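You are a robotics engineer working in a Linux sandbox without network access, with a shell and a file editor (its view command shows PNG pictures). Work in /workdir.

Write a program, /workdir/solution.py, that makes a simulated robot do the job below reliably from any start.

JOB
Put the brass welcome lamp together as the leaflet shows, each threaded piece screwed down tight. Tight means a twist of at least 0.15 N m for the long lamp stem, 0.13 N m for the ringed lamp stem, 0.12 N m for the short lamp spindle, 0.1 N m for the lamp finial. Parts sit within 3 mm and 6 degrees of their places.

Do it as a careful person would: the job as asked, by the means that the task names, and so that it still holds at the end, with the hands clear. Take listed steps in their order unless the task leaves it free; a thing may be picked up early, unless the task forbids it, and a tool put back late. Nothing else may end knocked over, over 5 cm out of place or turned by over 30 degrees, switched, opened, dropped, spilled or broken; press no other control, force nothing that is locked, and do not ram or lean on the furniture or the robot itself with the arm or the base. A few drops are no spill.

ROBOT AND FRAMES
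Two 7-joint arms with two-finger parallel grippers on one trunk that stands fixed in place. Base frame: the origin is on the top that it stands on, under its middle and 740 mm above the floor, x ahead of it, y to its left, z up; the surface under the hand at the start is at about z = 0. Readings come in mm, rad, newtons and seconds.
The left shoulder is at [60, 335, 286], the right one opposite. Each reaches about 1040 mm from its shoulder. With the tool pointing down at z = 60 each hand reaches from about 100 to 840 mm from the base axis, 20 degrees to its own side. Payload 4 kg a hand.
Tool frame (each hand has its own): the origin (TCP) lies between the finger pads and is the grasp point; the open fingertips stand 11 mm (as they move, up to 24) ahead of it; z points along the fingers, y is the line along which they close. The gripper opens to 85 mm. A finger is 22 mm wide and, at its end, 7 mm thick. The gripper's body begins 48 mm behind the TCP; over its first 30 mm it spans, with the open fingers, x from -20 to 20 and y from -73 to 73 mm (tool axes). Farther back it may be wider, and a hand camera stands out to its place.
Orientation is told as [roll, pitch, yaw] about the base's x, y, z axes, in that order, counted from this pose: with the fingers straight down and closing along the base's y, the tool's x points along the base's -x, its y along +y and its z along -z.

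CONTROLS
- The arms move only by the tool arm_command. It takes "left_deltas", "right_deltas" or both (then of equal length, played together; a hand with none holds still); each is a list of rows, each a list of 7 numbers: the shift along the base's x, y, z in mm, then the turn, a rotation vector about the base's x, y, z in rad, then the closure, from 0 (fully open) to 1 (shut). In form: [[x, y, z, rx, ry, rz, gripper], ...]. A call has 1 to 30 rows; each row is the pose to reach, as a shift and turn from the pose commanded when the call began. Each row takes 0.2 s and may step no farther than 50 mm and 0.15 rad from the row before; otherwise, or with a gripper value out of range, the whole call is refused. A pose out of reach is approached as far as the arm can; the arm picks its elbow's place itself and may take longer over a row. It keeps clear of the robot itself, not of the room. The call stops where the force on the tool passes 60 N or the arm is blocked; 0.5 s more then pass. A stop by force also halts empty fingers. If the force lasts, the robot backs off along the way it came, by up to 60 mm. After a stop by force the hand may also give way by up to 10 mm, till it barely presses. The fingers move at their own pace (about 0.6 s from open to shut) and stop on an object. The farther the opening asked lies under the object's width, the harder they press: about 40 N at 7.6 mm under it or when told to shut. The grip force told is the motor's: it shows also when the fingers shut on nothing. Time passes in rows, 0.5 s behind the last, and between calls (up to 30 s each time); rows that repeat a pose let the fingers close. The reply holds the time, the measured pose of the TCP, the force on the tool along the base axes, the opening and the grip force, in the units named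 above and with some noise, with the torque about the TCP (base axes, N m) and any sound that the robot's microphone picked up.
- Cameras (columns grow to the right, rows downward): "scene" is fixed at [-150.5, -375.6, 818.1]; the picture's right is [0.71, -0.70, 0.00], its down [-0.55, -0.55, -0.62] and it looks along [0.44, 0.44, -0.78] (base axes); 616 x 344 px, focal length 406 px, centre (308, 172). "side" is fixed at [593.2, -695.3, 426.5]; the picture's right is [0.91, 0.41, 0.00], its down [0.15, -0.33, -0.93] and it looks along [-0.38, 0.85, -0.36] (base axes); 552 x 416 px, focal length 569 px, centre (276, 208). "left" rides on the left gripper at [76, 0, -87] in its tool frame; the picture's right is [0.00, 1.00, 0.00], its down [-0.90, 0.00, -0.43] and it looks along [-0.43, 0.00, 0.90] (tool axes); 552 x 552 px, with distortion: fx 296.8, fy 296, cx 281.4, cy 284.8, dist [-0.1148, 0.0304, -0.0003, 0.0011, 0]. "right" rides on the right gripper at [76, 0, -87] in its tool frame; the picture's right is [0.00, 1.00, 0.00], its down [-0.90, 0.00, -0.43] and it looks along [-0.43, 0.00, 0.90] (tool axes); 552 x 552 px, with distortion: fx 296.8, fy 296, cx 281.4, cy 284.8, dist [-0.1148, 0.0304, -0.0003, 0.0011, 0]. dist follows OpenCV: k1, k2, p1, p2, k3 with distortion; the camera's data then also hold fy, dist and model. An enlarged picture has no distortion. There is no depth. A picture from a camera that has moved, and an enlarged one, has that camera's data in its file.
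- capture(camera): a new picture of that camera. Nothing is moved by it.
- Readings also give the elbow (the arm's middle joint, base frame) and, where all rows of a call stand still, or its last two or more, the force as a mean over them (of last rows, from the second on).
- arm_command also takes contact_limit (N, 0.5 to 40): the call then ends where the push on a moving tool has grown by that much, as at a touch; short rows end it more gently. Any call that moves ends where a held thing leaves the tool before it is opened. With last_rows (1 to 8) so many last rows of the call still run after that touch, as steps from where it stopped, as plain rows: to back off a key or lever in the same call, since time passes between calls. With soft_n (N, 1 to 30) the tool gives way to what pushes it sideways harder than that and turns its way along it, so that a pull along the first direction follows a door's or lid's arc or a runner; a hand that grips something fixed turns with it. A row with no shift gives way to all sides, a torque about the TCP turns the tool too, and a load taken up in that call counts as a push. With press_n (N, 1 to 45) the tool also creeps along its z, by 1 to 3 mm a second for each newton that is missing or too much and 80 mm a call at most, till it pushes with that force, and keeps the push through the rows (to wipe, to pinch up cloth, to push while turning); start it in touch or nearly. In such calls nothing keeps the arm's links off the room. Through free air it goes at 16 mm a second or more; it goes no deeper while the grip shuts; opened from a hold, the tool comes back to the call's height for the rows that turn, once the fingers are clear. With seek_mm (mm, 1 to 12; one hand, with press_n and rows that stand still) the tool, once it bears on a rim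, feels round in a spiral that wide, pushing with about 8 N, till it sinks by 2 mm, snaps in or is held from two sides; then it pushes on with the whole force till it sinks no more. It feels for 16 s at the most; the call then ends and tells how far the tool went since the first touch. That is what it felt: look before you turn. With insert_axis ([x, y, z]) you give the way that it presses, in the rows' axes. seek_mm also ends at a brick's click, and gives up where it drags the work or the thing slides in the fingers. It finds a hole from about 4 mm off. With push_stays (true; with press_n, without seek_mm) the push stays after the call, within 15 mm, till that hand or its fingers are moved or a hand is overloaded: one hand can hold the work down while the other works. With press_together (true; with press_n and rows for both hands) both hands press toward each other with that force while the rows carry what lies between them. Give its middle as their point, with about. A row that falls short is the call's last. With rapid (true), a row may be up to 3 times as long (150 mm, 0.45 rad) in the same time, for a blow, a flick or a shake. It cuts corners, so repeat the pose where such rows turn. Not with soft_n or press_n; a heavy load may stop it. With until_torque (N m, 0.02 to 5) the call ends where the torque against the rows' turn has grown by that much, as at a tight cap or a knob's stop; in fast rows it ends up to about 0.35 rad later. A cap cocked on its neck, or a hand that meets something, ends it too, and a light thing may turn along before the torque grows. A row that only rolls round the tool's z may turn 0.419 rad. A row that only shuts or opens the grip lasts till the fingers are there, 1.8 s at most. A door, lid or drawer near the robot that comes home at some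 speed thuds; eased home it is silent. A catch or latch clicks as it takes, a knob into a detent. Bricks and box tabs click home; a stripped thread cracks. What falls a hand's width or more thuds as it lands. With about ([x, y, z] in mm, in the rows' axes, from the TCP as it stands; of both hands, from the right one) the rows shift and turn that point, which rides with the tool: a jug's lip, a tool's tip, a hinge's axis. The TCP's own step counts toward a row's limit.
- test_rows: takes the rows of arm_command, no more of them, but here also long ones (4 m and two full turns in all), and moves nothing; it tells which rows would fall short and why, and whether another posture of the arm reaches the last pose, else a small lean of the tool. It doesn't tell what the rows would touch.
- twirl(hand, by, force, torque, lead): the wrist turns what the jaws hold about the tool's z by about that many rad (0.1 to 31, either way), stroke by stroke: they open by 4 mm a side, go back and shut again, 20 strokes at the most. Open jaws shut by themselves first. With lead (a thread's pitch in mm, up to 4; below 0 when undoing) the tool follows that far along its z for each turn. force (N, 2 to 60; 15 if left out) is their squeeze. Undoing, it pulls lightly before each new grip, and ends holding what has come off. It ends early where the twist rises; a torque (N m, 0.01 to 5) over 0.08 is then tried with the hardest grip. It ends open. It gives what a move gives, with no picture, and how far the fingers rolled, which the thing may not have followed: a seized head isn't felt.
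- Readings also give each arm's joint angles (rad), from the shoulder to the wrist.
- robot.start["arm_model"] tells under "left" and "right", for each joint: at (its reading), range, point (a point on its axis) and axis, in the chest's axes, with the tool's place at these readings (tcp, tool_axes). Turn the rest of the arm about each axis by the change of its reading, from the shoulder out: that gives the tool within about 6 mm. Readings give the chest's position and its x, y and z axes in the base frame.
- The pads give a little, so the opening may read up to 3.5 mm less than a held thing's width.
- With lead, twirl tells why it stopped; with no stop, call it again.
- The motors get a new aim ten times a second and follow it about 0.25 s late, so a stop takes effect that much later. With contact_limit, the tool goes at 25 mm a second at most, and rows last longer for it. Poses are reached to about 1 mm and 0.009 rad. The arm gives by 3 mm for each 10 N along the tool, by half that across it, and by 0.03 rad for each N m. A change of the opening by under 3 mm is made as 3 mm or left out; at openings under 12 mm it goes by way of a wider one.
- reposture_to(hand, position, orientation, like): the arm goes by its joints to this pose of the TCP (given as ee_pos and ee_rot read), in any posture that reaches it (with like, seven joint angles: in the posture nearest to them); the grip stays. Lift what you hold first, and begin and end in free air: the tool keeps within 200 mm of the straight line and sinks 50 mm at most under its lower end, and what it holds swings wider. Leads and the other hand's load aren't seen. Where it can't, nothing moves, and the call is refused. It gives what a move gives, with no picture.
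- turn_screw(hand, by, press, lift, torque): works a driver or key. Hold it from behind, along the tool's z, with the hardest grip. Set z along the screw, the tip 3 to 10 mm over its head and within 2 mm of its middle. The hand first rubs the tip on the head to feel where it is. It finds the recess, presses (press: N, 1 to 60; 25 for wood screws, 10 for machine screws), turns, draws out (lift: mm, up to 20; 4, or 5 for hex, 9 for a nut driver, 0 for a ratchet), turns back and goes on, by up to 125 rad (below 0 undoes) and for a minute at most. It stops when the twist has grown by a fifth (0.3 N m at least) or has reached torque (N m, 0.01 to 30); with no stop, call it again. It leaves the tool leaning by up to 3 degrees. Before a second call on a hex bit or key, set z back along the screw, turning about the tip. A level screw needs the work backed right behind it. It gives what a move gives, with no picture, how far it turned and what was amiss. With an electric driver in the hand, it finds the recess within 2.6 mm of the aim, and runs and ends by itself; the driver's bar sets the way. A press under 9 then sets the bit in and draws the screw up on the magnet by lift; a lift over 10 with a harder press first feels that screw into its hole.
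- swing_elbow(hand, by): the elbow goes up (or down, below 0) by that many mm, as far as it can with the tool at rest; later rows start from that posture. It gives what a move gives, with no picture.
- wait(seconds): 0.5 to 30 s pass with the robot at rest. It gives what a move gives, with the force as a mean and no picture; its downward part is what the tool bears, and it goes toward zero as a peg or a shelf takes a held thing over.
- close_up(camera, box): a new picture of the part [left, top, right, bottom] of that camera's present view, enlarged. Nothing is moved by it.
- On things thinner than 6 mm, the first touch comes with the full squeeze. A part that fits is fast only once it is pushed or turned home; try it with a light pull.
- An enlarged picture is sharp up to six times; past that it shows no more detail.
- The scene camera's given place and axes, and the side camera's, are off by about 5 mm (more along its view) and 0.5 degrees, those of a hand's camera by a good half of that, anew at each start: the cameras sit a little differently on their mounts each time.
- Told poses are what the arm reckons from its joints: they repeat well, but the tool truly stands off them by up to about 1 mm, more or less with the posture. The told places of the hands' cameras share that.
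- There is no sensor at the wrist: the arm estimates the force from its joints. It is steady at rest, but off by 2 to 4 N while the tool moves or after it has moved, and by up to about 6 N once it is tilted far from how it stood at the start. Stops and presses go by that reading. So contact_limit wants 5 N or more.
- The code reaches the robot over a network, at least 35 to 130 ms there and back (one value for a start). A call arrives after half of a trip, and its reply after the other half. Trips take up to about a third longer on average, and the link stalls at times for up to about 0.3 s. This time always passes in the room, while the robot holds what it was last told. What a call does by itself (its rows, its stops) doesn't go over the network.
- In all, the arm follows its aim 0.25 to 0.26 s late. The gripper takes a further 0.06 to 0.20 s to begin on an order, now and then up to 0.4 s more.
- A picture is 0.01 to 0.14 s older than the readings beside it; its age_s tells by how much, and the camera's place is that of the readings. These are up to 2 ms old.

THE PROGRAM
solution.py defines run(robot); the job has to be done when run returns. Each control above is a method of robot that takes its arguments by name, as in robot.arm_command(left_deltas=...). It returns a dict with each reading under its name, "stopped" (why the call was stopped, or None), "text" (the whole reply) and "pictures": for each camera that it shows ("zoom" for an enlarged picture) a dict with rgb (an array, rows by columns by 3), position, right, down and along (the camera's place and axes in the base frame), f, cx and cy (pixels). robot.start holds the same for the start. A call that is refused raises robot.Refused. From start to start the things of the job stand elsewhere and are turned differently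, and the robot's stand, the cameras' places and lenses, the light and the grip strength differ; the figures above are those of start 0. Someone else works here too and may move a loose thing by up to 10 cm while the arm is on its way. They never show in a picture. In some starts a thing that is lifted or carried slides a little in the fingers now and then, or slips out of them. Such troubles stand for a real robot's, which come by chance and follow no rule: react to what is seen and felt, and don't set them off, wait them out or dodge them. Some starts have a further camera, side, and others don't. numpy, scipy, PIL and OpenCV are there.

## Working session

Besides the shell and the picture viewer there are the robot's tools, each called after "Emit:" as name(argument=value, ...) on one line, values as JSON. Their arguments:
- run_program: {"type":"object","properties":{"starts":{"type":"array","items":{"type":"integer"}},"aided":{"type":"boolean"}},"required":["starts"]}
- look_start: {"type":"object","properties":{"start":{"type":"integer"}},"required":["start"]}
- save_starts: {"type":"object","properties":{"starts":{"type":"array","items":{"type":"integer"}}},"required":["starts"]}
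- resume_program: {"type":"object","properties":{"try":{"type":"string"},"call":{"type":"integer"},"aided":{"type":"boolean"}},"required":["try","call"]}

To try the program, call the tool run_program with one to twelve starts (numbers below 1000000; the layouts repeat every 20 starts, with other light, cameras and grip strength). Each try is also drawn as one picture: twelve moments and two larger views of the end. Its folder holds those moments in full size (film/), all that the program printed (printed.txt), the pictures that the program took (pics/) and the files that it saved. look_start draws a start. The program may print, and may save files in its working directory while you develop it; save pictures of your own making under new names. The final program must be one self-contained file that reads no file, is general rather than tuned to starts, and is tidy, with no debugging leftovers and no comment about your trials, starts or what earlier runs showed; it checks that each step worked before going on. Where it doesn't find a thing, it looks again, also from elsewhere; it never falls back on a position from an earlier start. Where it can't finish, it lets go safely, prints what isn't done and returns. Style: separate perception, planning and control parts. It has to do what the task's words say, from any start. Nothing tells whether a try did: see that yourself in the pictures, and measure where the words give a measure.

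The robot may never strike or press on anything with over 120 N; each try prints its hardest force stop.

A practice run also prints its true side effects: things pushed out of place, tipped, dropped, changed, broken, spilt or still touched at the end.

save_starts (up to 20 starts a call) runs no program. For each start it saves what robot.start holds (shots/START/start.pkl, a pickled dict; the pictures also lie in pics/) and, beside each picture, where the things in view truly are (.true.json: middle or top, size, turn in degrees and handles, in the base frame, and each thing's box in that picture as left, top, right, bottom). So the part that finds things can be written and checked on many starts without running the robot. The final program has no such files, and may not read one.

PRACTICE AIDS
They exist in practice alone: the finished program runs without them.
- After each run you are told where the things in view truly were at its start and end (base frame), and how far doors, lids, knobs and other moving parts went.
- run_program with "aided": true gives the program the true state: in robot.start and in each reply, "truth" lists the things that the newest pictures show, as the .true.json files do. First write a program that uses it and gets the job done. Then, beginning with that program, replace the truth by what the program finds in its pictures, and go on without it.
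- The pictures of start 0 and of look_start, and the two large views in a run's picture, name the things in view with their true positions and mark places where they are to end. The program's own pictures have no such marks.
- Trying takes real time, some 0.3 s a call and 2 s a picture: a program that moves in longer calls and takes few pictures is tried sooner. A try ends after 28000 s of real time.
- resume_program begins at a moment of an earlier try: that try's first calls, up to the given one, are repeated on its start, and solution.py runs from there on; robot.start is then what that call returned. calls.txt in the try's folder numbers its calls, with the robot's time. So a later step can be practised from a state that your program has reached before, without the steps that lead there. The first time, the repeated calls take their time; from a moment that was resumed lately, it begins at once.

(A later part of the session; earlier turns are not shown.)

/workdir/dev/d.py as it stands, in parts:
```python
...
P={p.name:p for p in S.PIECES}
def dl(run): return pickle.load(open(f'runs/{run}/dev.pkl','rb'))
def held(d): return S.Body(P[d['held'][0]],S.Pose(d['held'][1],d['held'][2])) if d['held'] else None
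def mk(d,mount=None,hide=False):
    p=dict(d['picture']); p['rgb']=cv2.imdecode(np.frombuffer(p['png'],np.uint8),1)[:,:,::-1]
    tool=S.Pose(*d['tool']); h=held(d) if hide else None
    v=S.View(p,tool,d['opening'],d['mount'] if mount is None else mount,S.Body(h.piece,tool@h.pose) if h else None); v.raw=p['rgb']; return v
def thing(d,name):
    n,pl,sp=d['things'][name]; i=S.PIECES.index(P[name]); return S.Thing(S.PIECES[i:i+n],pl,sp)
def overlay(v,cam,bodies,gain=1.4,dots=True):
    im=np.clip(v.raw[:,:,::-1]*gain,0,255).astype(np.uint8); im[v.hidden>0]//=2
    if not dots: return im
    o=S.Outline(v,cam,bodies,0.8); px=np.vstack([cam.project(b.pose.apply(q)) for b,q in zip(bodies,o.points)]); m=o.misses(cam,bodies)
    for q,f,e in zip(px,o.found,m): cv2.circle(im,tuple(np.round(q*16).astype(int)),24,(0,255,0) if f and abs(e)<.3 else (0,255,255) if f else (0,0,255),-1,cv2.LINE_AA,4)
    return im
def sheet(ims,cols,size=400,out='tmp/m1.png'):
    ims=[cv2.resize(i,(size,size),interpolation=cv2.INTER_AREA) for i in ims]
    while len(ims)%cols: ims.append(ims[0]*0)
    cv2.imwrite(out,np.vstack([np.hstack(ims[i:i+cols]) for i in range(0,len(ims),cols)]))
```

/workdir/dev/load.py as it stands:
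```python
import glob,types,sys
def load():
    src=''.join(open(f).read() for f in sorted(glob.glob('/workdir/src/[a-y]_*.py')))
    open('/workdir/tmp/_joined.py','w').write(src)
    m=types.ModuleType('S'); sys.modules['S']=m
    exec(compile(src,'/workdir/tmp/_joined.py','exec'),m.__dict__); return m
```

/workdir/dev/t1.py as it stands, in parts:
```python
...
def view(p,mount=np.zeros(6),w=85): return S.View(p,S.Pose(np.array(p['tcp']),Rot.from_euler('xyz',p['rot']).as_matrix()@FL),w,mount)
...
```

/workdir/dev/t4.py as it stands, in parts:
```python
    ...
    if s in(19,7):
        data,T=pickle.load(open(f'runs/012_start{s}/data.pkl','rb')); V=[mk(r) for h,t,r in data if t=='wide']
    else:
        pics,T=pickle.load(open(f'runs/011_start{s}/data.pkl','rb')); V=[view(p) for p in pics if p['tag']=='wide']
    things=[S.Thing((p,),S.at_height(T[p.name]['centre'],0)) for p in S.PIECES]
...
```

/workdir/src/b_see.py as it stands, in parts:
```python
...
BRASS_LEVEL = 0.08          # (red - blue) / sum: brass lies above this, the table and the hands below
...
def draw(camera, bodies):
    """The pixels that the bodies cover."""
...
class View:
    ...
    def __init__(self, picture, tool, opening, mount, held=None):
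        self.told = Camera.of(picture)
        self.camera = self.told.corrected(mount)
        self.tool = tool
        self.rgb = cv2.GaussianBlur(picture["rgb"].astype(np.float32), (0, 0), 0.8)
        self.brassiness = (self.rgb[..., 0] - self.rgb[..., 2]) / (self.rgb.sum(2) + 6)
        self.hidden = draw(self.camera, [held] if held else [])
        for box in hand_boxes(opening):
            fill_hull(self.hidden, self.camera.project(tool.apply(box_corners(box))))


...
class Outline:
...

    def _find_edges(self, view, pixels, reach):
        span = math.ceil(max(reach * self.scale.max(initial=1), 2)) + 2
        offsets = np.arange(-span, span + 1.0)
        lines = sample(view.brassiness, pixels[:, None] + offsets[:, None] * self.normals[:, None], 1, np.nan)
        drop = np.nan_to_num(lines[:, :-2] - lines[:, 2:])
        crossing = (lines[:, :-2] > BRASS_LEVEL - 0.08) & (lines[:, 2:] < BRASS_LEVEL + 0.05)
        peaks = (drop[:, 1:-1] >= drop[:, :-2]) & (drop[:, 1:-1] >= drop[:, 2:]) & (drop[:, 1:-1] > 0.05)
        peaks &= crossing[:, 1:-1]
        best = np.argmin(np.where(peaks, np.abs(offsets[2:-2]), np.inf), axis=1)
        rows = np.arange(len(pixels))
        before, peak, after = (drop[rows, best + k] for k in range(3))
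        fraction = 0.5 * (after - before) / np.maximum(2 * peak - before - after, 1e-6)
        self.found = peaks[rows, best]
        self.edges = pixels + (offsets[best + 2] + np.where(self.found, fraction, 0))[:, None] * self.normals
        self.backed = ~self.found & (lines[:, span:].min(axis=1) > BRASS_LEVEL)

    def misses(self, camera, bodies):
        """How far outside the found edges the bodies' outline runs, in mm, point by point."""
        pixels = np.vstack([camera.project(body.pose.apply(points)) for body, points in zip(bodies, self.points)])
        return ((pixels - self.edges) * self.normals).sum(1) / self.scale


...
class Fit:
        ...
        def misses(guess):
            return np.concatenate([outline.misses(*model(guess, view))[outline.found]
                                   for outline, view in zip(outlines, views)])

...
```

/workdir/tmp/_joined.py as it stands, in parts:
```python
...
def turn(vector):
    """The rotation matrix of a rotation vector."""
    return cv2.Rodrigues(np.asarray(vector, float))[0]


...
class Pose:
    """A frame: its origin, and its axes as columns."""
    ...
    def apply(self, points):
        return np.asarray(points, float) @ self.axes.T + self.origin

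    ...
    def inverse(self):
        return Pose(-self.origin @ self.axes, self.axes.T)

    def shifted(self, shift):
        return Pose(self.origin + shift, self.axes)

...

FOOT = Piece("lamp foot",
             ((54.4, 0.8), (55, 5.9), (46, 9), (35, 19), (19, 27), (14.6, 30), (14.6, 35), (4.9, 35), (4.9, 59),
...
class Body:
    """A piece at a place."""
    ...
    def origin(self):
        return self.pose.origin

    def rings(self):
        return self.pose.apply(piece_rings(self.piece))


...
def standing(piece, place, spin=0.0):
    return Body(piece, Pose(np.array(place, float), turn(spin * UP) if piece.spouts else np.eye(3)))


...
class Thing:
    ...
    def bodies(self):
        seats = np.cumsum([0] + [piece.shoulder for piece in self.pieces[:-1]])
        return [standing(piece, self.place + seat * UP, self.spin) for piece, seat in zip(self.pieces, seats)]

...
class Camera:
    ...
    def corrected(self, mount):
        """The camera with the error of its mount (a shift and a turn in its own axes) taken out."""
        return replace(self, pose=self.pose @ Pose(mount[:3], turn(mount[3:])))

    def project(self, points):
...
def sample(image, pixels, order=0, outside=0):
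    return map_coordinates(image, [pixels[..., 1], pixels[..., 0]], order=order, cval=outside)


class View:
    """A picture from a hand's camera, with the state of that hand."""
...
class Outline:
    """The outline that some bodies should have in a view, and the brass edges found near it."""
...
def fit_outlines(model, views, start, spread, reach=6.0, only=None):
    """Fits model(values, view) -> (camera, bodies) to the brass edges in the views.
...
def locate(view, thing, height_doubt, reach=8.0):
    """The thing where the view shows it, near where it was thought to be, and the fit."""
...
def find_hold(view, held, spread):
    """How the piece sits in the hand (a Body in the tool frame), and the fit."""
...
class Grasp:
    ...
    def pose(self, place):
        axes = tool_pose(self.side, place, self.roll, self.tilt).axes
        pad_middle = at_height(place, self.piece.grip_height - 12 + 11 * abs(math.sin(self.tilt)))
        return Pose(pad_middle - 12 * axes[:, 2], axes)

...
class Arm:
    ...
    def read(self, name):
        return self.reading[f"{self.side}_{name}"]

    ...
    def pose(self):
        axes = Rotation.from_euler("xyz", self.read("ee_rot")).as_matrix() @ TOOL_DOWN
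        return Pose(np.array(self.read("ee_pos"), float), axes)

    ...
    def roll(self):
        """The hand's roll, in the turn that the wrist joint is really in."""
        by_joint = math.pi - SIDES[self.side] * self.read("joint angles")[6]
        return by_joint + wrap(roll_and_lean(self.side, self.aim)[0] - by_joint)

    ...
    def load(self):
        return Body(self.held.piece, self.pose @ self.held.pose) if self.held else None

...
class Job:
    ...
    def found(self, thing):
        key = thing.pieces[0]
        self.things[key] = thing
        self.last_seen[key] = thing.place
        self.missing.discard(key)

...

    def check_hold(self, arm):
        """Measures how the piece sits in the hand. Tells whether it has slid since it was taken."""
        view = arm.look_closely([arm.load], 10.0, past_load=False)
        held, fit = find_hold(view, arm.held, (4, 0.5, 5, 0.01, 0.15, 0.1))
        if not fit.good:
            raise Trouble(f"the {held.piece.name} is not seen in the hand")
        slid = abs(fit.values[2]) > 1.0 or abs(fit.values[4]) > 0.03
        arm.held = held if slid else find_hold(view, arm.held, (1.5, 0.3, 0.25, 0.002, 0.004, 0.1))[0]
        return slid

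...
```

View /workdir/tmp/m1.png

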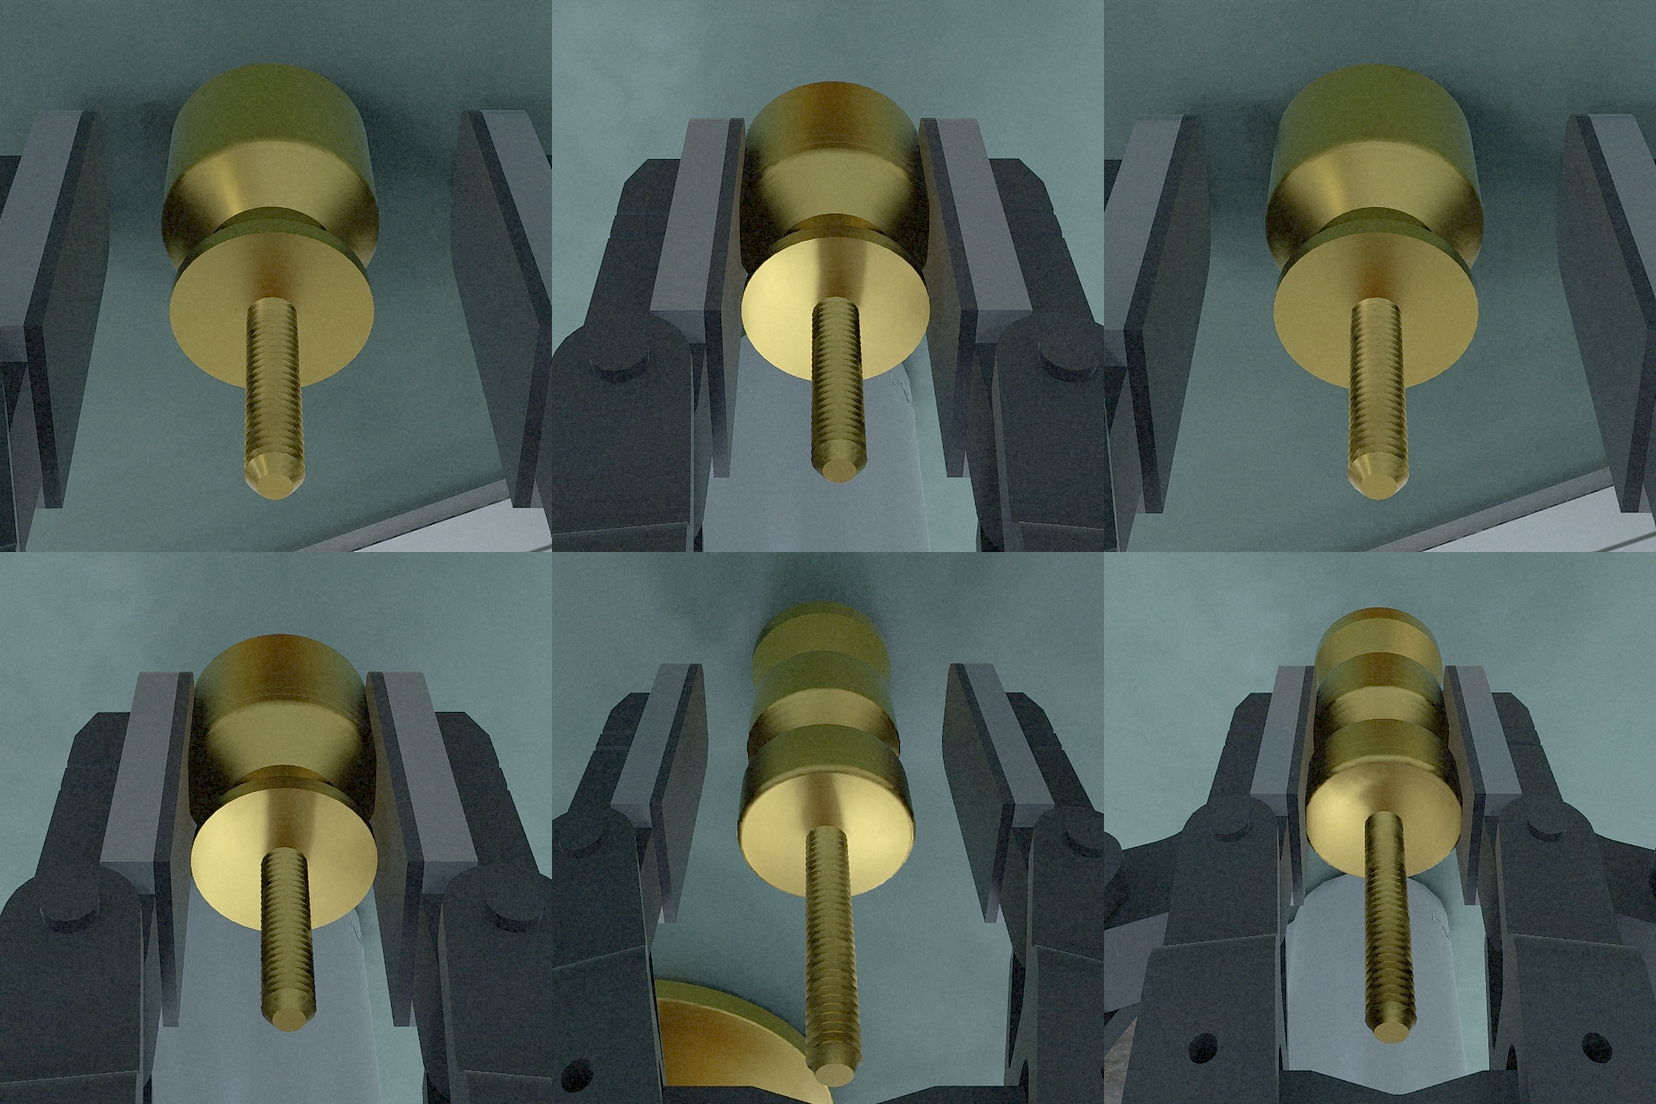

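```bash
cd /workdir && cat > tmp/a.py <<'EOF'
import sys; sys.path.insert(0,'dev')
from d import *
D=dl('013_start3')['views']
for i,name in ((76,'lamp finial'),(54,'short lamp spindle'),(38,'wide lamp collar')):
    d=D[i]; v=mk(d); t,f=S.locate(v,thing(d,name),.5); b=t.bodies
    o=S.Outline(v,v.camera,b,.7); px=v.camera.project(b[0].pose.apply(o.points[0]))
    print(name,o.scale[0])
    for k in np.flatnonzero(~o.found)[::4][:4]:
        q=px[k]+np.arange(-8,9)[:,None]*o.normals[k]
        print(' pt',np.round(o.points[0][k]));print('   br ',np.round(S.sample(v.brassiness,q,1)*100).astype(int)); print('   sum',np.round(S.sample(v.rgb.sum(2),q,1)).astype(int))
EOF
python3 tmp/a.py
```

```text
lamp finial 10.401013101170026
 pt [-1. 11.  0.]
   br  [  9   8   8   7   7   6   5   3  -1  -5  -9 -12 -13 -13 -13 -12 -11]
   sum [78 78 79 78 75 74 77 79 76 69 66 67 72 75 76 78 77]
 pt [-6.  9.  0.]
   br  [  3   2   1   0  -1  -1  -3  -4  -6  -8  -9 -10 -10  -9  -9 -10 -10]
   sum [ 98 100 101 102 103 105 109 112 111 105  97  95 100 104 104 105 106]
 pt [11. -2.  0.]
   br  [  6   5   5   4   4   3   1  -1  -2  -3  -5  -7  -9 -10 -10 -10 -11]
   sum [78 79 79 81 85 91 96 96 95 91 83 81 82 82 83 87 89]
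 pt [-10.  -4.  32.]
   br  [ 14  12  10   9   7   7   6   4   3   1   0  -2  -5  -8  -9 -10 -10]
   sum [133 132 131 133 133 133 134 133 133 137 141 142 151 163 168 167 164]
short lamp spindle 9.785976902295904
 pt [ 4. 11.  0.]
   br  [  8   6   5   4   3   1  -1  -3  -5  -7 -12 -16 -16 -14 -13 -13 -14]
   sum [71 69 69 72 75 78 80 83 87 79 55 37 34 35 36 38 38]
 pt [-9. -8.  0.]
   br  [  8   7   6   5   3   1   0  -1  -2  -5  -9 -11 -11 -10  -9  -9 -10]
   sum [73 75 75 74 75 78 79 79 72 53 37 35 35 36 38 37 37]
 pt [ 4. 11.  5.]
   br  [  9   7   5   4   2   0  -1  -1  -3  -4  -8 -11 -13 -15 -16 -17 -17]
   sum [67 69 69 70 73 77 81 85 91 86 62 46 43 39 36 36 38]
 pt [-7. -9.  5.]
   br  [  9   8   7   5   3   1  -1  -3  -5  -7  -9 -11 -11 -11 -11 -11 -11]
   sum [64 62 63 67 70 73 77 82 86 77 55 45 47 48 49 49 50]
wide lamp collar 7.3670084309136
 pt [11. 22.  1.]
   br  [  5   5   5   5   5   4   2  -1  -6 -11 -12 -12 -12 -12 -12 -13 -13]
   sum [67 65 65 67 70 72 72 72 66 61 61 62 63 65 67 67 65]
 pt [ 5. 24.  1.]
   br  [  2   0   1   0  -1  -1  -2  -4  -7 -11 -13 -13 -14 -15 -15 -15 -15]
   sum [80 79 80 81 84 86 88 88 75 58 56 61 62 60 57 59 60]
 pt [ 21. -12.   1.]
   br  [  1   0  -1  -1  -1  -2  -3  -4  -6  -8  -9  -9 -10 -10 -10 -10 -10]
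   sum [103 101 103 105 106 106 108 107 101  94  96 100 103 105 105 108 112]
 pt [24. -6.  1.]
   br  [  6   6   6   6   6   4   2  -1  -5  -9 -11 -12 -12 -11 -10 -10 -11]
   sum [89 90 90 87 86 87 89 84 70 68 71 69 66 66 72 78 81]
```

```bash
cd /workdir && python3 - <<'EOF'
import re
s=open('src/b_see.py').read()
old=s[s.index("    def _find_edges("):s.index("    def misses(")]
new='''    def _find_edges(self, view, pixels, reach):
        """An edge is where the brass colour ends; a step in the shade tells its place more closely."""
        span = math.ceil(max(reach * self.scale.max(initial=1), 2)) + 3
        offsets = np.arange(-span, span + 1.0)
        lines = pixels[:, None] + offsets[:, None] * self.normals[:, None]
        colour, shade = (sample(image, lines, 1, np.nan) for image in (view.brassiness, view.shade))
        fading = np.nan_to_num(colour[:, :-4] - colour[:, 4:])
        step = np.nan_to_num(np.abs(shade[:, 1:-3] - shade[:, 3:-1]))
        strength = np.maximum(fading, 0) + np.clip(fading / 0.05, 0, 1) * step
        peaks = (strength[:, 1:-1] >= np.maximum(strength[:, :-2], strength[:, 2:])) & (strength[:, 1:-1] > 0.06)
        peaks &= (colour[:, 1:-5] > BRASS_LEVEL - 0.15) & (colour[:, 5:-1] < BRASS_LEVEL + 0.03)
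        best = np.argmax(peaks * strength[:, 1:-1] / (1 + (2 * offsets[3:-3] / span) ** 2), axis=1)
        rows = np.arange(len(pixels))
        before, peak, after = (strength[rows, best + k] for k in range(3))
        fraction = 0.5 * (after - before) / np.maximum(2 * peak - before - after, 1e-6)
        self.found = peaks[rows, best]
        self.edges = pixels + (offsets[best + 3] + np.where(self.found, fraction, 0))[:, None] * self.normals
        self.backed = ~self.found & (colour[:, span:].min(axis=1) > BRASS_LEVEL)

'''
s=s.replace(old,new)
s=s.replace("""        self.hidden = draw(""","""        self.shade = np.log(self.rgb.sum(2) + 20)
        self.hidden = draw(""")
open('src/b_see.py','w').write(s)
EOF
cat > tmp/a.py <<'EOF'
import sys; sys.path.insert(0,'dev')
from d import *
D=dl('013_start3')['views']
ims=[]
for i,name in ((76,'lamp finial'),(78,'lamp finial'),(54,'short lamp spindle'),(38,'wide lamp collar'),(33,'long lamp stem'),(43,'ringed lamp stem'),(67,'small lamp collar'),(48,'lamp oil bowl')):
    d=D[i]; v=mk(d); t,f=S.locate(v,thing(d,name),.5); print(i,f)
    ims.append(overlay(v,v.camera,t.bodies))
    o=S.Outline(v,v.camera,t.bodies,.7); m=o.misses(v.camera,t.bodies)[o.found]; print('  ',m.mean().round(3),m.std().round(3))
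sheet(ims,4,450)
EOF
python3 tmp/a.py
```

```text
76 Fit(values=array([473.7216478 , -69.36170543,   0.84275531,   0.        ]), support=np.float64(0.9880952380952381), agreement=np.float64(0.9880952380952381), points=83, matched=83)
   -0.078 0.274Traceback (most recent call last):
  File "/workdir/tmp/a.py", line 6, in <module>
    d=D[i]; v=mk(d); t,f=S.locate(v,thing(d,name),.5); print(i,f)
                                    ~~~~~^^^^^^^^
  File "/workdir/dev/d.py", line 13, in thing
    n,pl,sp=d['things'][name]; i=S.PIECES.index(P[name]); return S.Thing(S.PIECES[i:i+n],pl,sp)
            ~~~~~~~~~~~^^^^^^
KeyError: 'lamp finial'
```

View /workdir/tmp/m1.png

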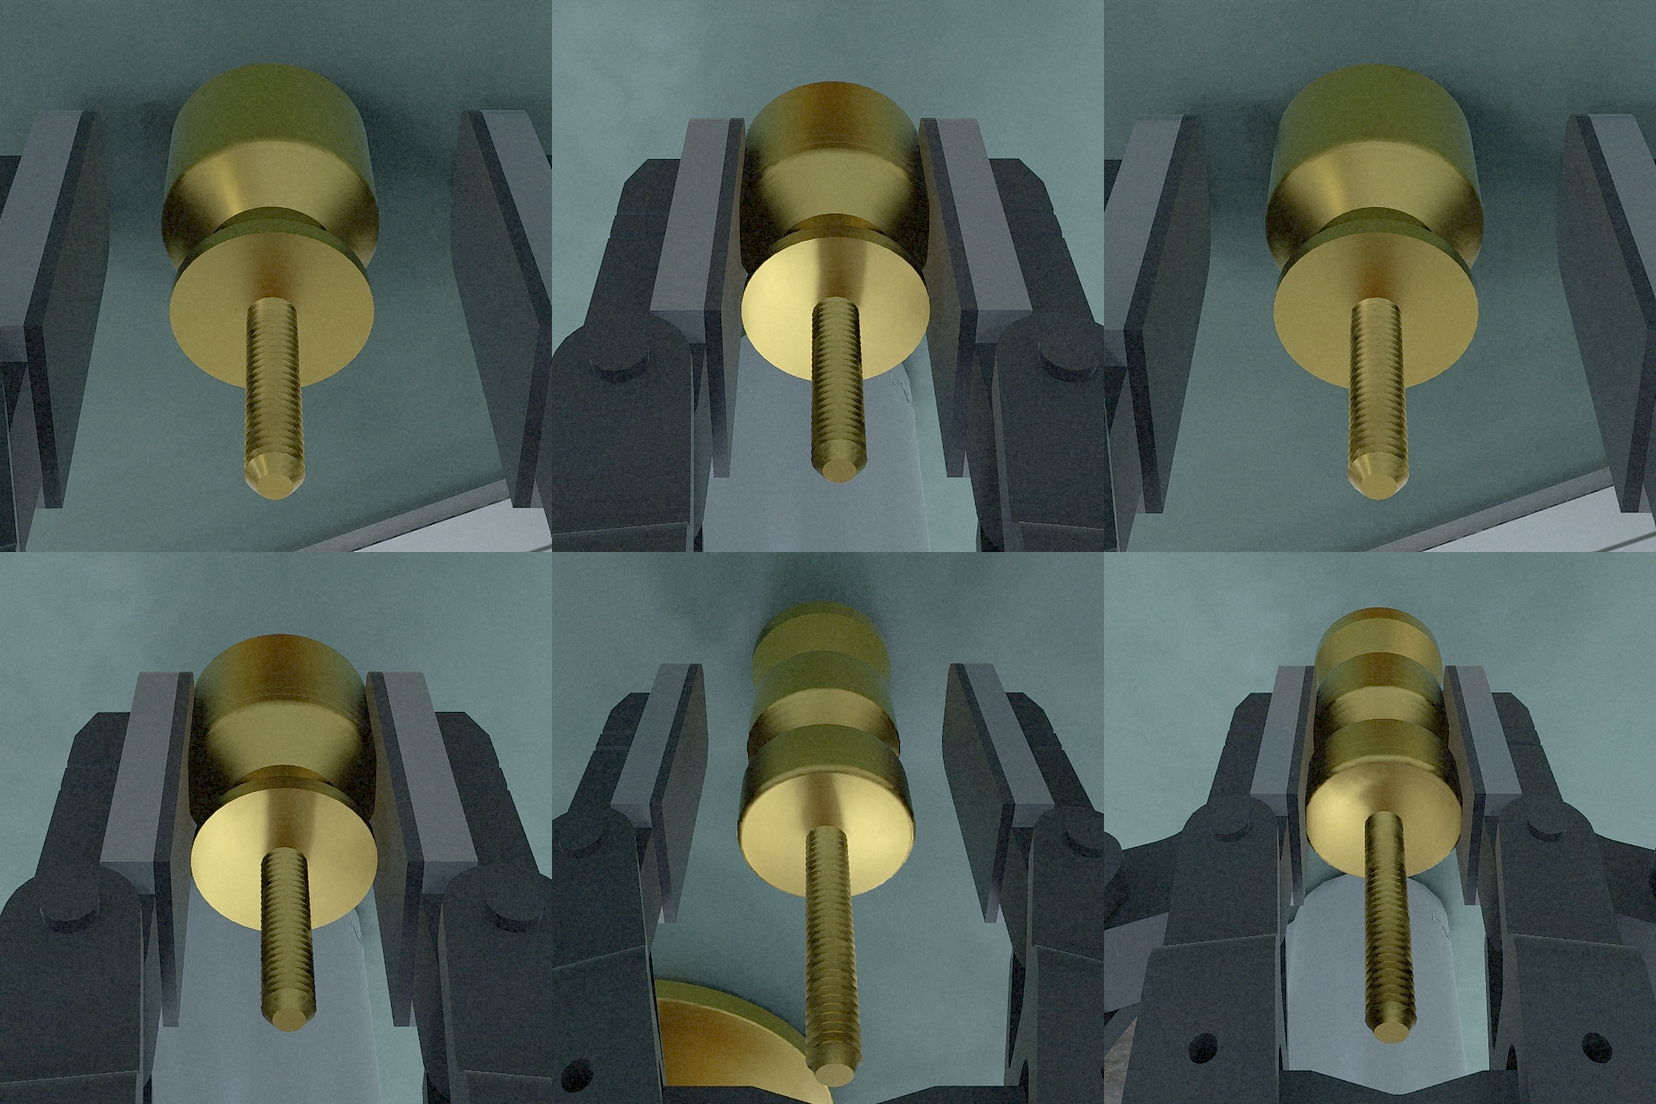

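```bash
cd /workdir && cat > dev/bundle.py <<'EOF'
"""joint fit of profiles + shoulders.  usage: bundle.py run [run ...]"""
import sys; sys.path.insert(0,'dev')
from d import *
import dataclasses
from scipy.spatial.transform import Rotation as Rot
FL=np.diag([-1.,1,-1])
obs=[]  # dict(group, key, names, view, xy, spin, held)
def old():
    for s in (19,7):
        data,T=pickle.load(open(f'runs/012_start{s}/data.pkl','rb'))
        for i,(h,t,r) in enumerate(d for d in data if d[1]!='wide'):
            if s==7 and t=='lamp foot' and i>0: continue
            obs.append(dict(g=f'o{s}',key=t,names=[t],v=S.View(r[0],S.Pose(r[1],r[2]),r[3],np.zeros(6)),xy=T[t]['centre'][:2],spin=None,held=None,m=np.zeros(6)))
    for s in (2,8,13,16):
        pics,T=pickle.load(open(f'runs/011_start{s}/data.pkl','rb'))
        for p in pics:
            if p['tag']!='wide': obs.append(dict(g=f'o{s}{p["hand"][0]}',key=p['tag'],names=[p['tag']],v=S.View(p,S.Pose(np.array(p['tcp']),Rot.from_euler('xyz',p['rot']).as_matrix()@FL),85,np.zeros(6)),xy=T[p['tag']]['centre'][:2],spin=None,held=None,m=np.zeros(6)))
def new(run):
    D=dl(run)['views']; mounts={}
    for d in D:
        if d['mount'].any(): mounts[d['side']]=d['mount']
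    cnt={}
    for i,d in enumerate(D):
        if d['side'] not in mounts: continue
        m=mounts[d['side']]; tag=d['tag'].split('/')[-1]
        if tag=='check_hold':
            v=mk(d,m); obs.append(dict(g=run+d['side'],key=None,names=[d['held'][0]],v=v,held=held(d),m=m,i=i))
        elif tag in('spot','inspect'):
            v=mk(d,m,hide=True)
            ts=[thing(d,n) for n in d['things']]
            t=min(ts,key=lambda t:np.linalg.norm(np.vstack([v.camera.project(b.rings()).reshape(-1,2) for b in t.bodies]).mean(0)-276))
            t,f=S.locate(v,t,1.)
            if f.support<.6: continue
            key=(t.pieces[0].name,len(t.pieces),tuple(np.round(t.place[:2]/30)),i if len(t.pieces)>1 else 0)
            cnt[key]=cnt.get(key,0)+1
            if cnt[key]>9: continue
            obs.append(dict(g=run+d['side'],key=key,names=[p.name for p in t.pieces],v=v,xy=t.place[:2],spin=t.spin,held=None,m=m,i=i))
for r in sys.argv[1:]: old() if r=='old' else new(r)
idx={}; x0=[]; sg=[]
def block(k,v,s):
    if k not in idx: idx[k]=np.arange(len(x0),len(x0)+len(v)); x0.extend(v); sg.extend(s)
    return idx[k]
for pc in S.PIECES:
    pr=np.array(pc.profile,float); s=np.full(pr.shape,0.5 if pc.name not in('lamp finial',) else 1.); s[pr[:,1]==0,1]=.1; s[-1,1]=.2
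    block(pc.name,list(pr.ravel())+[pc.shoulder],list(s.ravel())+[.7])
for i,o in enumerate(obs):
    v=o['v']; e=0.25 if v.camera.pose.origin[2]<330 else 0.5
    g=block(o['g'],list(o['m']),[3,3,4,.006,.006,.006])
    if o['held']: o['ii']=[g,block(i,[0]*6,[.3,1,3,.004,.008,.1])]
    else:
        c=o['xy']; a=o['spin'] or 0; pc=P[o['names'][0]]
        if pc.spouts and o['spin'] is None:
            f=max((S.fit_outlines(lambda x,v:(v.camera,[S.standing(pc,[x[0],x[1],x[3]],x[2])]),[v],[c[0],c[1],a,0],[10,10,1,3]) for a in (0,.4,.8)),key=lambda f:f.support); a=f.values[2]; c=f.values[:2]
        o['ii']=[g,block((o['g'],o['key']),[c[0],c[1],a],[3,3,1]),block(i,[0,0,0],[e,e,e])]
    o['ii']=np.concatenate(o['ii']+[idx[n] for n in o['names']])
x0=np.array(x0,float); sg=np.array(sg,float); x=x0.copy()
def setup(y,o,pcs):
    v=o['v']; cam=v.told.corrected(y[:6])
    if o['held']: return cam,[S.Body(pcs[o['names'][0]],v.tool@(S.Pose(y[6:9],S.turn(y[9:12]))@o['held'].pose))]
    z=y[11]; k=12; out=[]
    for n in o['names']:
        out.append(S.standing(pcs[n],[y[6]+y[9],y[7]+y[10],z],y[8])); k+=len(idx[n]); z+=y[k-1]
    return cam,out
for reach in (7,5,4,3,2,1.5,1.2,1,.8,.7,.6,.6,.5,.5):
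    pcs={t:dataclasses.replace(P[t],profile=tuple(map(tuple,x[idx[t]][:-1].reshape(-1,2)))) for t in P}
    H=np.eye(len(x)); b=(x-x0)/sg; stat={}
    for o in obs:
        ii=o['ii']; y=x[ii]; cam,bodies=setup(y,o,pcs); O=S.Outline(o['v'],cam,bodies,reach); info=[]; k0=12
        for n,pts in zip(o['names'],O.points):
            rr=np.hypot(pts[:,0],pts[:,1]); pr=np.array(pcs[n].profile); rz=np.stack([np.minimum(rr,pr[:,0].max()),pts[:,2]],1)
            A,B=pr[:-1],pr[1:]; u=np.clip(((rz[:,None]-A)*(B-A)).sum(2)/((B-A)**2).sum(1),0,1); dd=np.linalg.norm(rz[:,None]-A-u[...,None]*(B-A),axis=2); k=dd.argmin(1); u=u[np.arange(len(k)),k]
            info.append((pts,rr,k,u,slice(k0,k0+pr.size))); k0+=pr.size+1
        def res(yy):
            O.points=[]
            for pts,rr,k,u,sl in info:
                dv=(yy[sl]-y[sl]).reshape(-1,2); dd=dv[k]*(1-u[:,None])+dv[k+1]*u[:,None]
                O.points.append(np.column_stack([pts[:,:2]*(1+dd[:,0]/rr)[:,None],pts[:,2]+dd[:,1]]))
            return O.misses(*setup(yy,o,pcs))[O.found]
        r=res(y); n=12 if reach>2.5 else len(ii)
        if not len(r): continue
        J=np.zeros((len(r),len(ii))); J[:,:n]=np.stack([(res(y+e)-r)*100 for e in np.diag(sg[ii]/100)[:n]],1)
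        w=1/(1+(r/(.5*reach))**2)**2/(0.2*max(1,3/O.scale.mean()))**2
        H[np.ix_(ii,ii)]+=(J.T*w)@J; b[ii]+=(J.T*w)@r; stat.setdefault(o['names'][-1]+'*'*(len(o['names'])>1),[]).append((O.found.mean(),np.sqrt(np.mean(r**2))))
    x=x-np.linalg.solve(H,b)*sg
C=np.sqrt(np.diag(np.linalg.inv(H)))*sg
for t in P: print(t,np.round(np.mean(stat[t],0),2),np.round(np.mean(stat.get(t+'*',[(0,0)]),0),2),f'shoulder {x[idx[t]][-1]:.2f}+-{C[idx[t]][-1]:.2f}','\n   ',', '.join(f'({r:.1f}{"?"*int(a>.2)}, {z:.1f}{"?"*int(b>.2)})' for (r,z),(a,b) in zip(x[idx[t]][:-1].reshape(-1,2),C[idx[t]][:-1].reshape(-1,2))))
for g in sorted({o['g'] for o in obs}): print(g,np.round(x[idx[g]][:3],1),np.round(x[idx[g]][3:]*1000,1))
for i,o in enumerate(obs):
    if o['held']: print(o['g'],o['i'],o['names'],np.round(o['held'].origin+x[idx[i]][:3],2),np.round(x[idx[i]][3:],3))
EOF
time python3 dev/bundle.py old 013_start3 013_start19
```

```text
lamp foot [0.99 0.07] [0. 0.] shoulder 34.64+-0.14 
    (53.7, -1.1), (54.7, 6.1), (46.0?, 9.0?), (35.0?, 19.0?), (19.0?, 27.0?), (14.6?, 30.0?), (14.6?, 35.0?), (4.9?, 35.0?), (4.9?, 59.0?), (3.8?, 60.0)
lamp drip dish [0.98 0.06] [0.98 0.1 ] shoulder 16.24+-0.17 
    (14.5?, 0.0), (57.3, 7.8?), (58.2, 10.9), (14.5?, 4.0?), (14.5?, 16.0)
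long lamp stem [1.   0.12] [0.96 0.19] shoulder 58.75+-0.18 
    (15.8, 0.0), (15.9, 5.8), (8.5?, 17.6?), (14.8, 25.3), (14.9, 42.1), (7.8?, 50.5?), (12.9, 55.2), (12.8, 58.9), (3.7, 60.0?), (3.9, 78.6), (3.3, 80.0)
wide lamp collar [0.98 0.11] [0.99 0.17] shoulder 12.37+-0.16 
    (6.0?, 0.0), (24.9, 1.5), (25.0, 10.7), (6.0?, 12.0)
ringed lamp stem [0.99 0.14] [0.99 0.15] shoulder 47.75+-0.17 
    (13.6, -0.0), (13.9, 5.0), (9.7?, 13.9?), (12.7, 17.1), (12.8, 29.2), (8.0?, 32.0?), (8.0?, 35.0?), (12.8, 38.5), (12.7, 47.9), (2.9, 48.0?), (3.0, 78.9), (2.3, 80.1)
lamp oil bowl [0.97 0.1 ] [0.99 0.14] shoulder 22.69+-0.17 
    (25.0?, 0.0), (43.2, 15.8), (43.1, 16.0), (11.5?, 4.0?), (11.5?, 23.0)
short lamp spindle [0.99 0.12] [0.98 0.18] shoulder 28.87+-0.18 
    (11.9, 0.0), (11.8, 16.0), (7.0?, 21.0?), (7.0?, 24.0?), (9.8, 26.8?), (10.1, 29.2), (2.4, 29.0?), (2.5, 47.9), (1.7, 49.0)
small lamp collar [0.98 0.1 ] [0.98 0.27] shoulder 11.00+-0.70 
    (4.0?, 0.0), (17.9, 1.6), (18.0, 9.8), (4.0?, 11.0)
lamp finial [0.99 0.13] [0. 0.] shoulder 47.00+-0.70 
    (10.9, 0.1), (10.9, 14.1), (6.9?, 17.8?), (11.6, 25.2), (10.9, 32.1), (1.1, 47.1)
013_start19left [-3.6  0.6  0.9] [-2.1  1.4  2.4]
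013_start3right [-2.7  0.   2.8] [ 1.5 -0.2 -1.9]
o13l [-0.8 -1.  -0.7] [-3.5  2.7  1.6]
o13r [-1.2 -0.1  3. ] [ 0.8  3.2 -0.4]
o16l [-1.1  0.4  2.6] [ 1.2 -4.3 -2.6]
o16r [2.2 1.1 0.3] [ 4.1 -4.7  1.3]
o19 [-3.4  0.6  0.9] [-1.5  0.3  3. ]
o2l [3.3 0.5 3.2] [-0.9 -1.5  1.7]
o2r [ 1.5  1.9 -2. ] [-0.2  0.2  5.8]
o7 [1.6 0.1 5. ] [-5.5 -2.7  1.2]
o8l [ 0.1 -0.8 -2.9] [ 2.7  0.5 -0.1]
o8r [ 1.8  1.3 -0.4] [-0.1 -0.  -0.5]
013_start3right 31 ['lamp drip dish'] [ 0.33  0.91 32.6 ] [-0.     0.002 -0.005]
013_start3right 36 ['long lamp stem'] [ 0.08  0.71 44.92] [-0.     0.004  0.002]
013_start3right 41 ['wide lamp collar'] [ 0.59  0.94 22.97] [-0.002  0.     0.006]
013_start3right 46 ['ringed lamp stem'] [-0.45  0.7  42.29] [-0.002  0.003  0.006]
013_start3right 51 ['lamp oil bowl'] [ 0.64  0.94 31.77] [ 0.001 -0.001  0.044]
013_start3right 56 ['short lamp spindle'] [ 0.88  0.93 28.51] [-0.     0.018 -0.003]
013_start3right 58 ['short lamp spindle'] [ 2.42  0.63 26.8 ] [0.001 0.01  0.009]
013_start3right 60 ['short lamp spindle'] [ 2.45  0.69 26.48] [-0.     0.006  0.01 ]
013_start3right 61 ['short lamp spindle'] [ 1.49  1.03 28.03] [-0.    -0.033  0.164]
013_start3right 65 ['short lamp spindle'] [ 1.34  0.83 27.85] [ 0.002  0.012 -0.002]
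013_start3right 74 ['small lamp collar'] [ 0.35  0.45 24.57] [-0.001  0.003  0.   ]
013_start19left 31 ['ringed lamp stem'] [ 4.81 -0.76 41.91] [ 0.     0.001 -0.011]
real	0m23.940s
user	0m30.160s
sys	0m1.537s
```

```bash
cd /workdir && cat > tmp/a.py <<'EOF'
import sys; sys.path.insert(0,'dev')
from d import *
from scipy.optimize import least_squares
D=dl('013_start3')['views']
def circ(v,pose,rings,free_r=False):
    ang=np.linspace(0,2*np.pi,90,endpoint=False); L=np.log(v.rgb+8)
    def pts(x,rings):
        return np.vstack([(v.tool@S.Pose(x[:3],S.turn((x[3],x[4],0)))@pose).apply(np.column_stack([(r+x[5+2*k])*np.cos(ang),(r+x[5+2*k])*np.sin(ang),z+x[6+2*k]+0*ang])) for k,(r,z) in enumerate(rings)])
    x=np.zeros(5+2*len(rings)); sg=np.array([5,5,5,.1,.1]+[.001]*2*len(rings)) if not free_r else np.array([2,2,.001,.0001,.0001]+[1,1]*len(rings))
    for span in (14,10,7,5,4,3,3):
        px=v.camera.project(pts(x,rings)).reshape(len(rings),-1,2); t=np.roll(px,-1,1)-np.roll(px,1,1); n=(t[...,::-1]*(1,-1)/np.linalg.norm(t,axis=2,keepdims=True)).reshape(-1,2); px=px.reshape(-1,2)
        off=np.arange(-span,span+1.); q=px[:,None]+off[:,None]*n[:,None]; ln=np.stack([S.sample(L[...,c],q,1) for c in range(3)],-1)
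        g=np.linalg.norm(ln[:,2:]-ln[:,:-2],axis=2); b=g[:,1:-1].argmax(1); r=np.arange(len(px)); a,p,c=(g[r,b+k] for k in range(3)); fr=np.clip(.5*(c-a)/np.maximum(2*p-a-c,1e-6),-1,1)
        e=px+(off[b+2]+fr)[:,None]*n; ok=p>.15
        f=lambda x:np.concatenate([((v.camera.project(pts(x,rings))-e)*n).sum(1)[ok]/.5,x/sg])
        x=least_squares(f,x,loss='cauchy',f_scale=span/3,x_scale=sg).x
    r=f(x)[:ok.sum()]*.5
    return x,np.median(np.abs(r)),ok.mean()
for name,stand,hl,rings in (('short lamp spindle',54,(56,58,60,61,65),[(10,29),(1.5,49)]),('ringed lamp stem',44,(46,),[(12.5,48),(1.9,80)]),('long lamp stem',34,(36,),[(12.5,59),(2.6,80)])):
    d=D[stand]; v=mk(d); t,f=S.locate(v,thing(d,name),.2); pose=v.tool.inverse()@t.bodies[0].pose
    x,m,o=circ(v,pose,rings,True); print(name,'stand',np.round(pose.origin,2),np.round(x,3),m,o)
    rings=[(r+x[5+2*k],z+x[6+2*k]) for k,(r,z) in enumerate(rings)]; pose=pose.shifted(x[:3])
    x,m,o=circ(v,pose,rings); print('  free',np.round(x[:5],3),round(m,2),o)
    for i in hl:
        v=mk(D[i]); h,f=S.find_hold(v,held(D[i]),(4,0.5,5,0.01,0.15,0.1))
        x,m,o=circ(v,h.pose,rings); p=S.Pose(x[:3],S.turn((x[3],x[4],0)))@h.pose
        print('  ',i,'sil',np.round(h.origin,2),np.round(h.pose.axes[:2,2],3),'circ',np.round(p.origin,2),np.round(p.axes[:2,2],3),'top',np.round(p.apply((0,0,rings[0][1])),2),round(m,2),round(o,2))
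EOF
python3 tmp/a.py
```

```text
short lamp spindle stand [-0.27 -0.01 26.9 ] [-0.337 -0.006 -0.    -0.     0.     0.08   0.012  0.017  0.097] 0.09076823527658441 0.9166666666666666
  free [-0.001  0.006  0.002 -0.001  0.   ] 0.09 0.9166666666666666
   56 sil [ 2.46  1.04 26.4 ] [ 0.006 -0.008] circ [ 1.85  1.05 26.98] [ 0.001 -0.009] top [ 1.89  0.8  -2.03] 0.16 0.96
   58 sil [ 2.7   0.51 26.44] [ 0.004 -0.007] circ [ 1.98  0.5  27.26] [-0.006 -0.006] top [ 1.8   0.32 -1.75] 0.18 0.97
   60 sil [ 2.58  0.64 26.25] [ 0.003 -0.012] circ [ 1.83  0.67 27.15] [-0.009 -0.012] top [ 1.58  0.33 -1.86] 0.15 0.93
   61 sil [ 0.26  1.26 27.85] [ 0.054 -0.005] circ [-0.61  1.28 28.9 ] [ 0.042 -0.004] top [ 0.6   1.16 -0.08] 0.16 0.91
   65 sil [ 2.4   0.71 26.22] [ 0.007 -0.004] circ [ 1.76  0.69 26.89] [ 0.    -0.003] top [ 1.77  0.59 -2.12] 0.15 0.96
ringed lamp stem stand [ 0.37  0.12 39.2 ] [-0.658  0.067 -0.    -0.003  0.    -0.006 -0.025  0.126  0.345] 0.14928668020814104 0.9944444444444445
  free [-0.029  0.002  0.033 -0.003  0.001] 0.16 0.9944444444444445
   46 sil [-1.08  0.77 44.08] [-0.052  0.001] circ [-1.54  0.75 42.71] [-0.003 -0.001] top [-1.69  0.73 -5.26] 0.21 0.95
long lamp stem stand [ 0.19 -0.57 41.7 ] [-0.495  0.013 -0.     0.     0.    -0.122  0.03   0.4    0.144] 0.1687317202685112 0.9944444444444445
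  free [ 0.02  -0.014  0.032  0.     0.002] 0.16 1.0
   36 sil [-0.28  0.68 45.63] [-0.002  0.   ] circ [-0.27  0.8  44.6 ] [-0.004 -0.002] top [ -0.52   0.68 -14.43] 0.23 0.94
```

```bash
cd /workdir && sed -i 's/L=np.log(v.rgb+8)/L=v.rgb\/80/' tmp/a.py && python3 tmp/a.py && sed -i 's/L=v.rgb\/80/L=(v.rgb\/80)**2.2/' tmp/a.py && python3 tmp/a.py; python3 - <<'EOF'
import sys; sys.path.insert(0,'dev')
from d import *
D=dl('013_start3')['views']
for i in (54,56,65): print({k:v for k,v in D[i]['picture'].items() if k!='png'},D[i]['tool'][0])
EOF
```

```text
short lamp spindle stand [-0.27 -0.01 26.9 ] [-0.334 -0.01  -0.    -0.     0.     0.061  0.012  0.016  0.092] 0.10327473710284478 0.8444444444444444
  free [-0.002  0.008  0.002 -0.001  0.   ] 0.08 0.8388888888888889
   56 sil [ 2.46  1.04 26.4 ] [ 0.006 -0.008] circ [ 1.86  1.06 27.  ] [-0.    -0.009] top [ 1.86  0.8  -2.01] 0.1 0.88
   58 sil [ 2.7   0.51 26.44] [ 0.004 -0.007] circ [ 1.99  0.51 27.28] [-0.008 -0.006] top [ 1.77  0.33 -1.73] 0.11 0.89
   60 sil [ 2.58  0.64 26.25] [ 0.003 -0.012] circ [ 1.85  0.67 27.17] [-0.01  -0.012] top [ 1.55  0.33 -1.83] 0.09 0.89
   61 sil [ 0.26  1.26 27.85] [ 0.054 -0.005] circ [-0.54  1.26 28.86] [ 0.041 -0.004] top [ 0.64  1.16 -0.13] 0.1 0.78
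   65 sil [ 2.4   0.71 26.22] [ 0.007 -0.004] circ [ 1.77  0.7  26.91] [-0.001 -0.003] top [ 1.74  0.6  -2.1 ] 0.09 0.88
ringed lamp stem stand [ 0.37  0.12 39.2 ] [-0.81  -0.052 -0.    -0.     0.    -0.173  0.01   0.112  0.262] 0.17338601193803216 0.9611111111111111
  free [ 0.039  0.077 -0.001 -0.002  0.001] 0.18 0.9666666666666667
   46 sil [-1.08  0.77 44.08] [-0.052  0.001] circ [-1.21  0.76 42.26] [-0.001 -0.001] top [-1.24  0.72 -5.75] 0.17 0.93
long lamp stem stand [ 0.19 -0.57 41.7 ] [-0.52   0.01  -0.     0.     0.    -0.156  0.03   0.386  0.142] 0.11521638693310324 0.9444444444444444
  free [ 0.023 -0.089  0.018  0.003  0.001] 0.14 0.95
   36 sil [-0.28  0.68 45.63] [-0.002  0.   ] circ [-0.1   0.82 44.52] [-0.006 -0.002] top [ -0.43   0.69 -14.51] 0.18 0.87
short lamp spindle stand [-0.27 -0.01 26.9 ] [-0.334 -0.011 -0.    -0.     0.     0.037  0.016  0.008  0.083] 0.11655076699543568 0.8722222222222222
  free [ 0.     0.008  0.    -0.001 -0.   ] 0.11 0.8833333333333333
   56 sil [ 2.46  1.04 26.4 ] [ 0.006 -0.008] circ [ 1.94  1.06 27.  ] [-0.003 -0.009] top [ 1.86  0.8  -2.01] 0.08 0.88
   58 sil [ 2.7   0.51 26.44] [ 0.004 -0.007] circ [ 2.07  0.51 27.27] [-0.01  -0.006] top [ 1.78  0.33 -1.75] 0.09 0.93
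   60 sil [ 2.58  0.64 26.25] [ 0.003 -0.012] circ [ 1.9   0.67 27.16] [-0.012 -0.011] top [ 1.55  0.33 -1.85] 0.07 0.89
   61 sil [ 0.26  1.26 27.85] [ 0.054 -0.005] circ [-0.51  1.26 28.85] [ 0.039 -0.003] top [ 0.63  1.16 -0.14] 0.09 0.8
   65 sil [ 2.4   0.71 26.22] [ 0.007 -0.004] circ [ 1.85  0.7  26.89] [-0.003 -0.003] top [ 1.75  0.6  -2.13] 0.1 0.87
ringed lamp stem stand [ 0.37  0.12 39.2 ] [-0.838 -0.063 -0.    -0.     0.    -0.256  0.007  0.095  0.252] 0.1629534673676232 0.9388888888888889
  free [ 0.015  0.035  0.011 -0.001  0.001] 0.17 0.9388888888888889
   46 sil [-1.08  0.77 44.08] [-0.052  0.001] circ [-1.17  0.8  42.21] [-0.001 -0.001] top [-1.22  0.74 -5.8 ] 0.14 0.92
long lamp stem stand [ 0.19 -0.57 41.7 ] [-0.592  0.017 -0.     0.     0.    -0.174  0.066  0.364  0.107] 0.13789879834877855 0.9222222222222223
  free [ 0.074 -0.159  0.047  0.004  0.004] 0.17 0.9333333333333333
   36 sil [-0.28  0.68 45.63] [-0.002  0.   ] circ [ 0.81  0.9  44.04] [-0.009 -0.003] top [  0.27   0.7  -15.03] 0.16 0.87
{'position': array([431.7,  36.7, 113.4]), 'right': array([ 0.4801,  0.8772, -0.0009]), 'down': array([ 0.7919, -0.433 ,  0.4306]), 'along': array([ 0.3773, -0.2075, -0.9026]), 'f': 1077.4, 'cx': 255.0, 'cy': -11.7, 'age_s': 0.045} [497.2  -0.5  26.9]
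{'position': array([270.7, -45.3, 338.5]), 'right': array([ 0.8065, -0.5913,  0.0052]), 'down': array([-0.5357, -0.727 ,  0.4295]), 'along': array([-0.2501, -0.3492, -0.9031]), 'f': 994.4, 'cx': 256.6, 'cy': 12.7, 'age_s': 0.034} [ 224.5 -107.8  251.8]
{'position': array([264.7, -49.4, 338.2]), 'right': array([ 0.8086, -0.5884,  0.0052]), 'down': array([-0.5326, -0.7282,  0.4315]), 'along': array([-0.2501, -0.3516, -0.9021]), 'f': 981.6, 'cx': 256.9, 'cy': 15.9, 'age_s': 0.038} [ 219.1 -112.   251.8]
```

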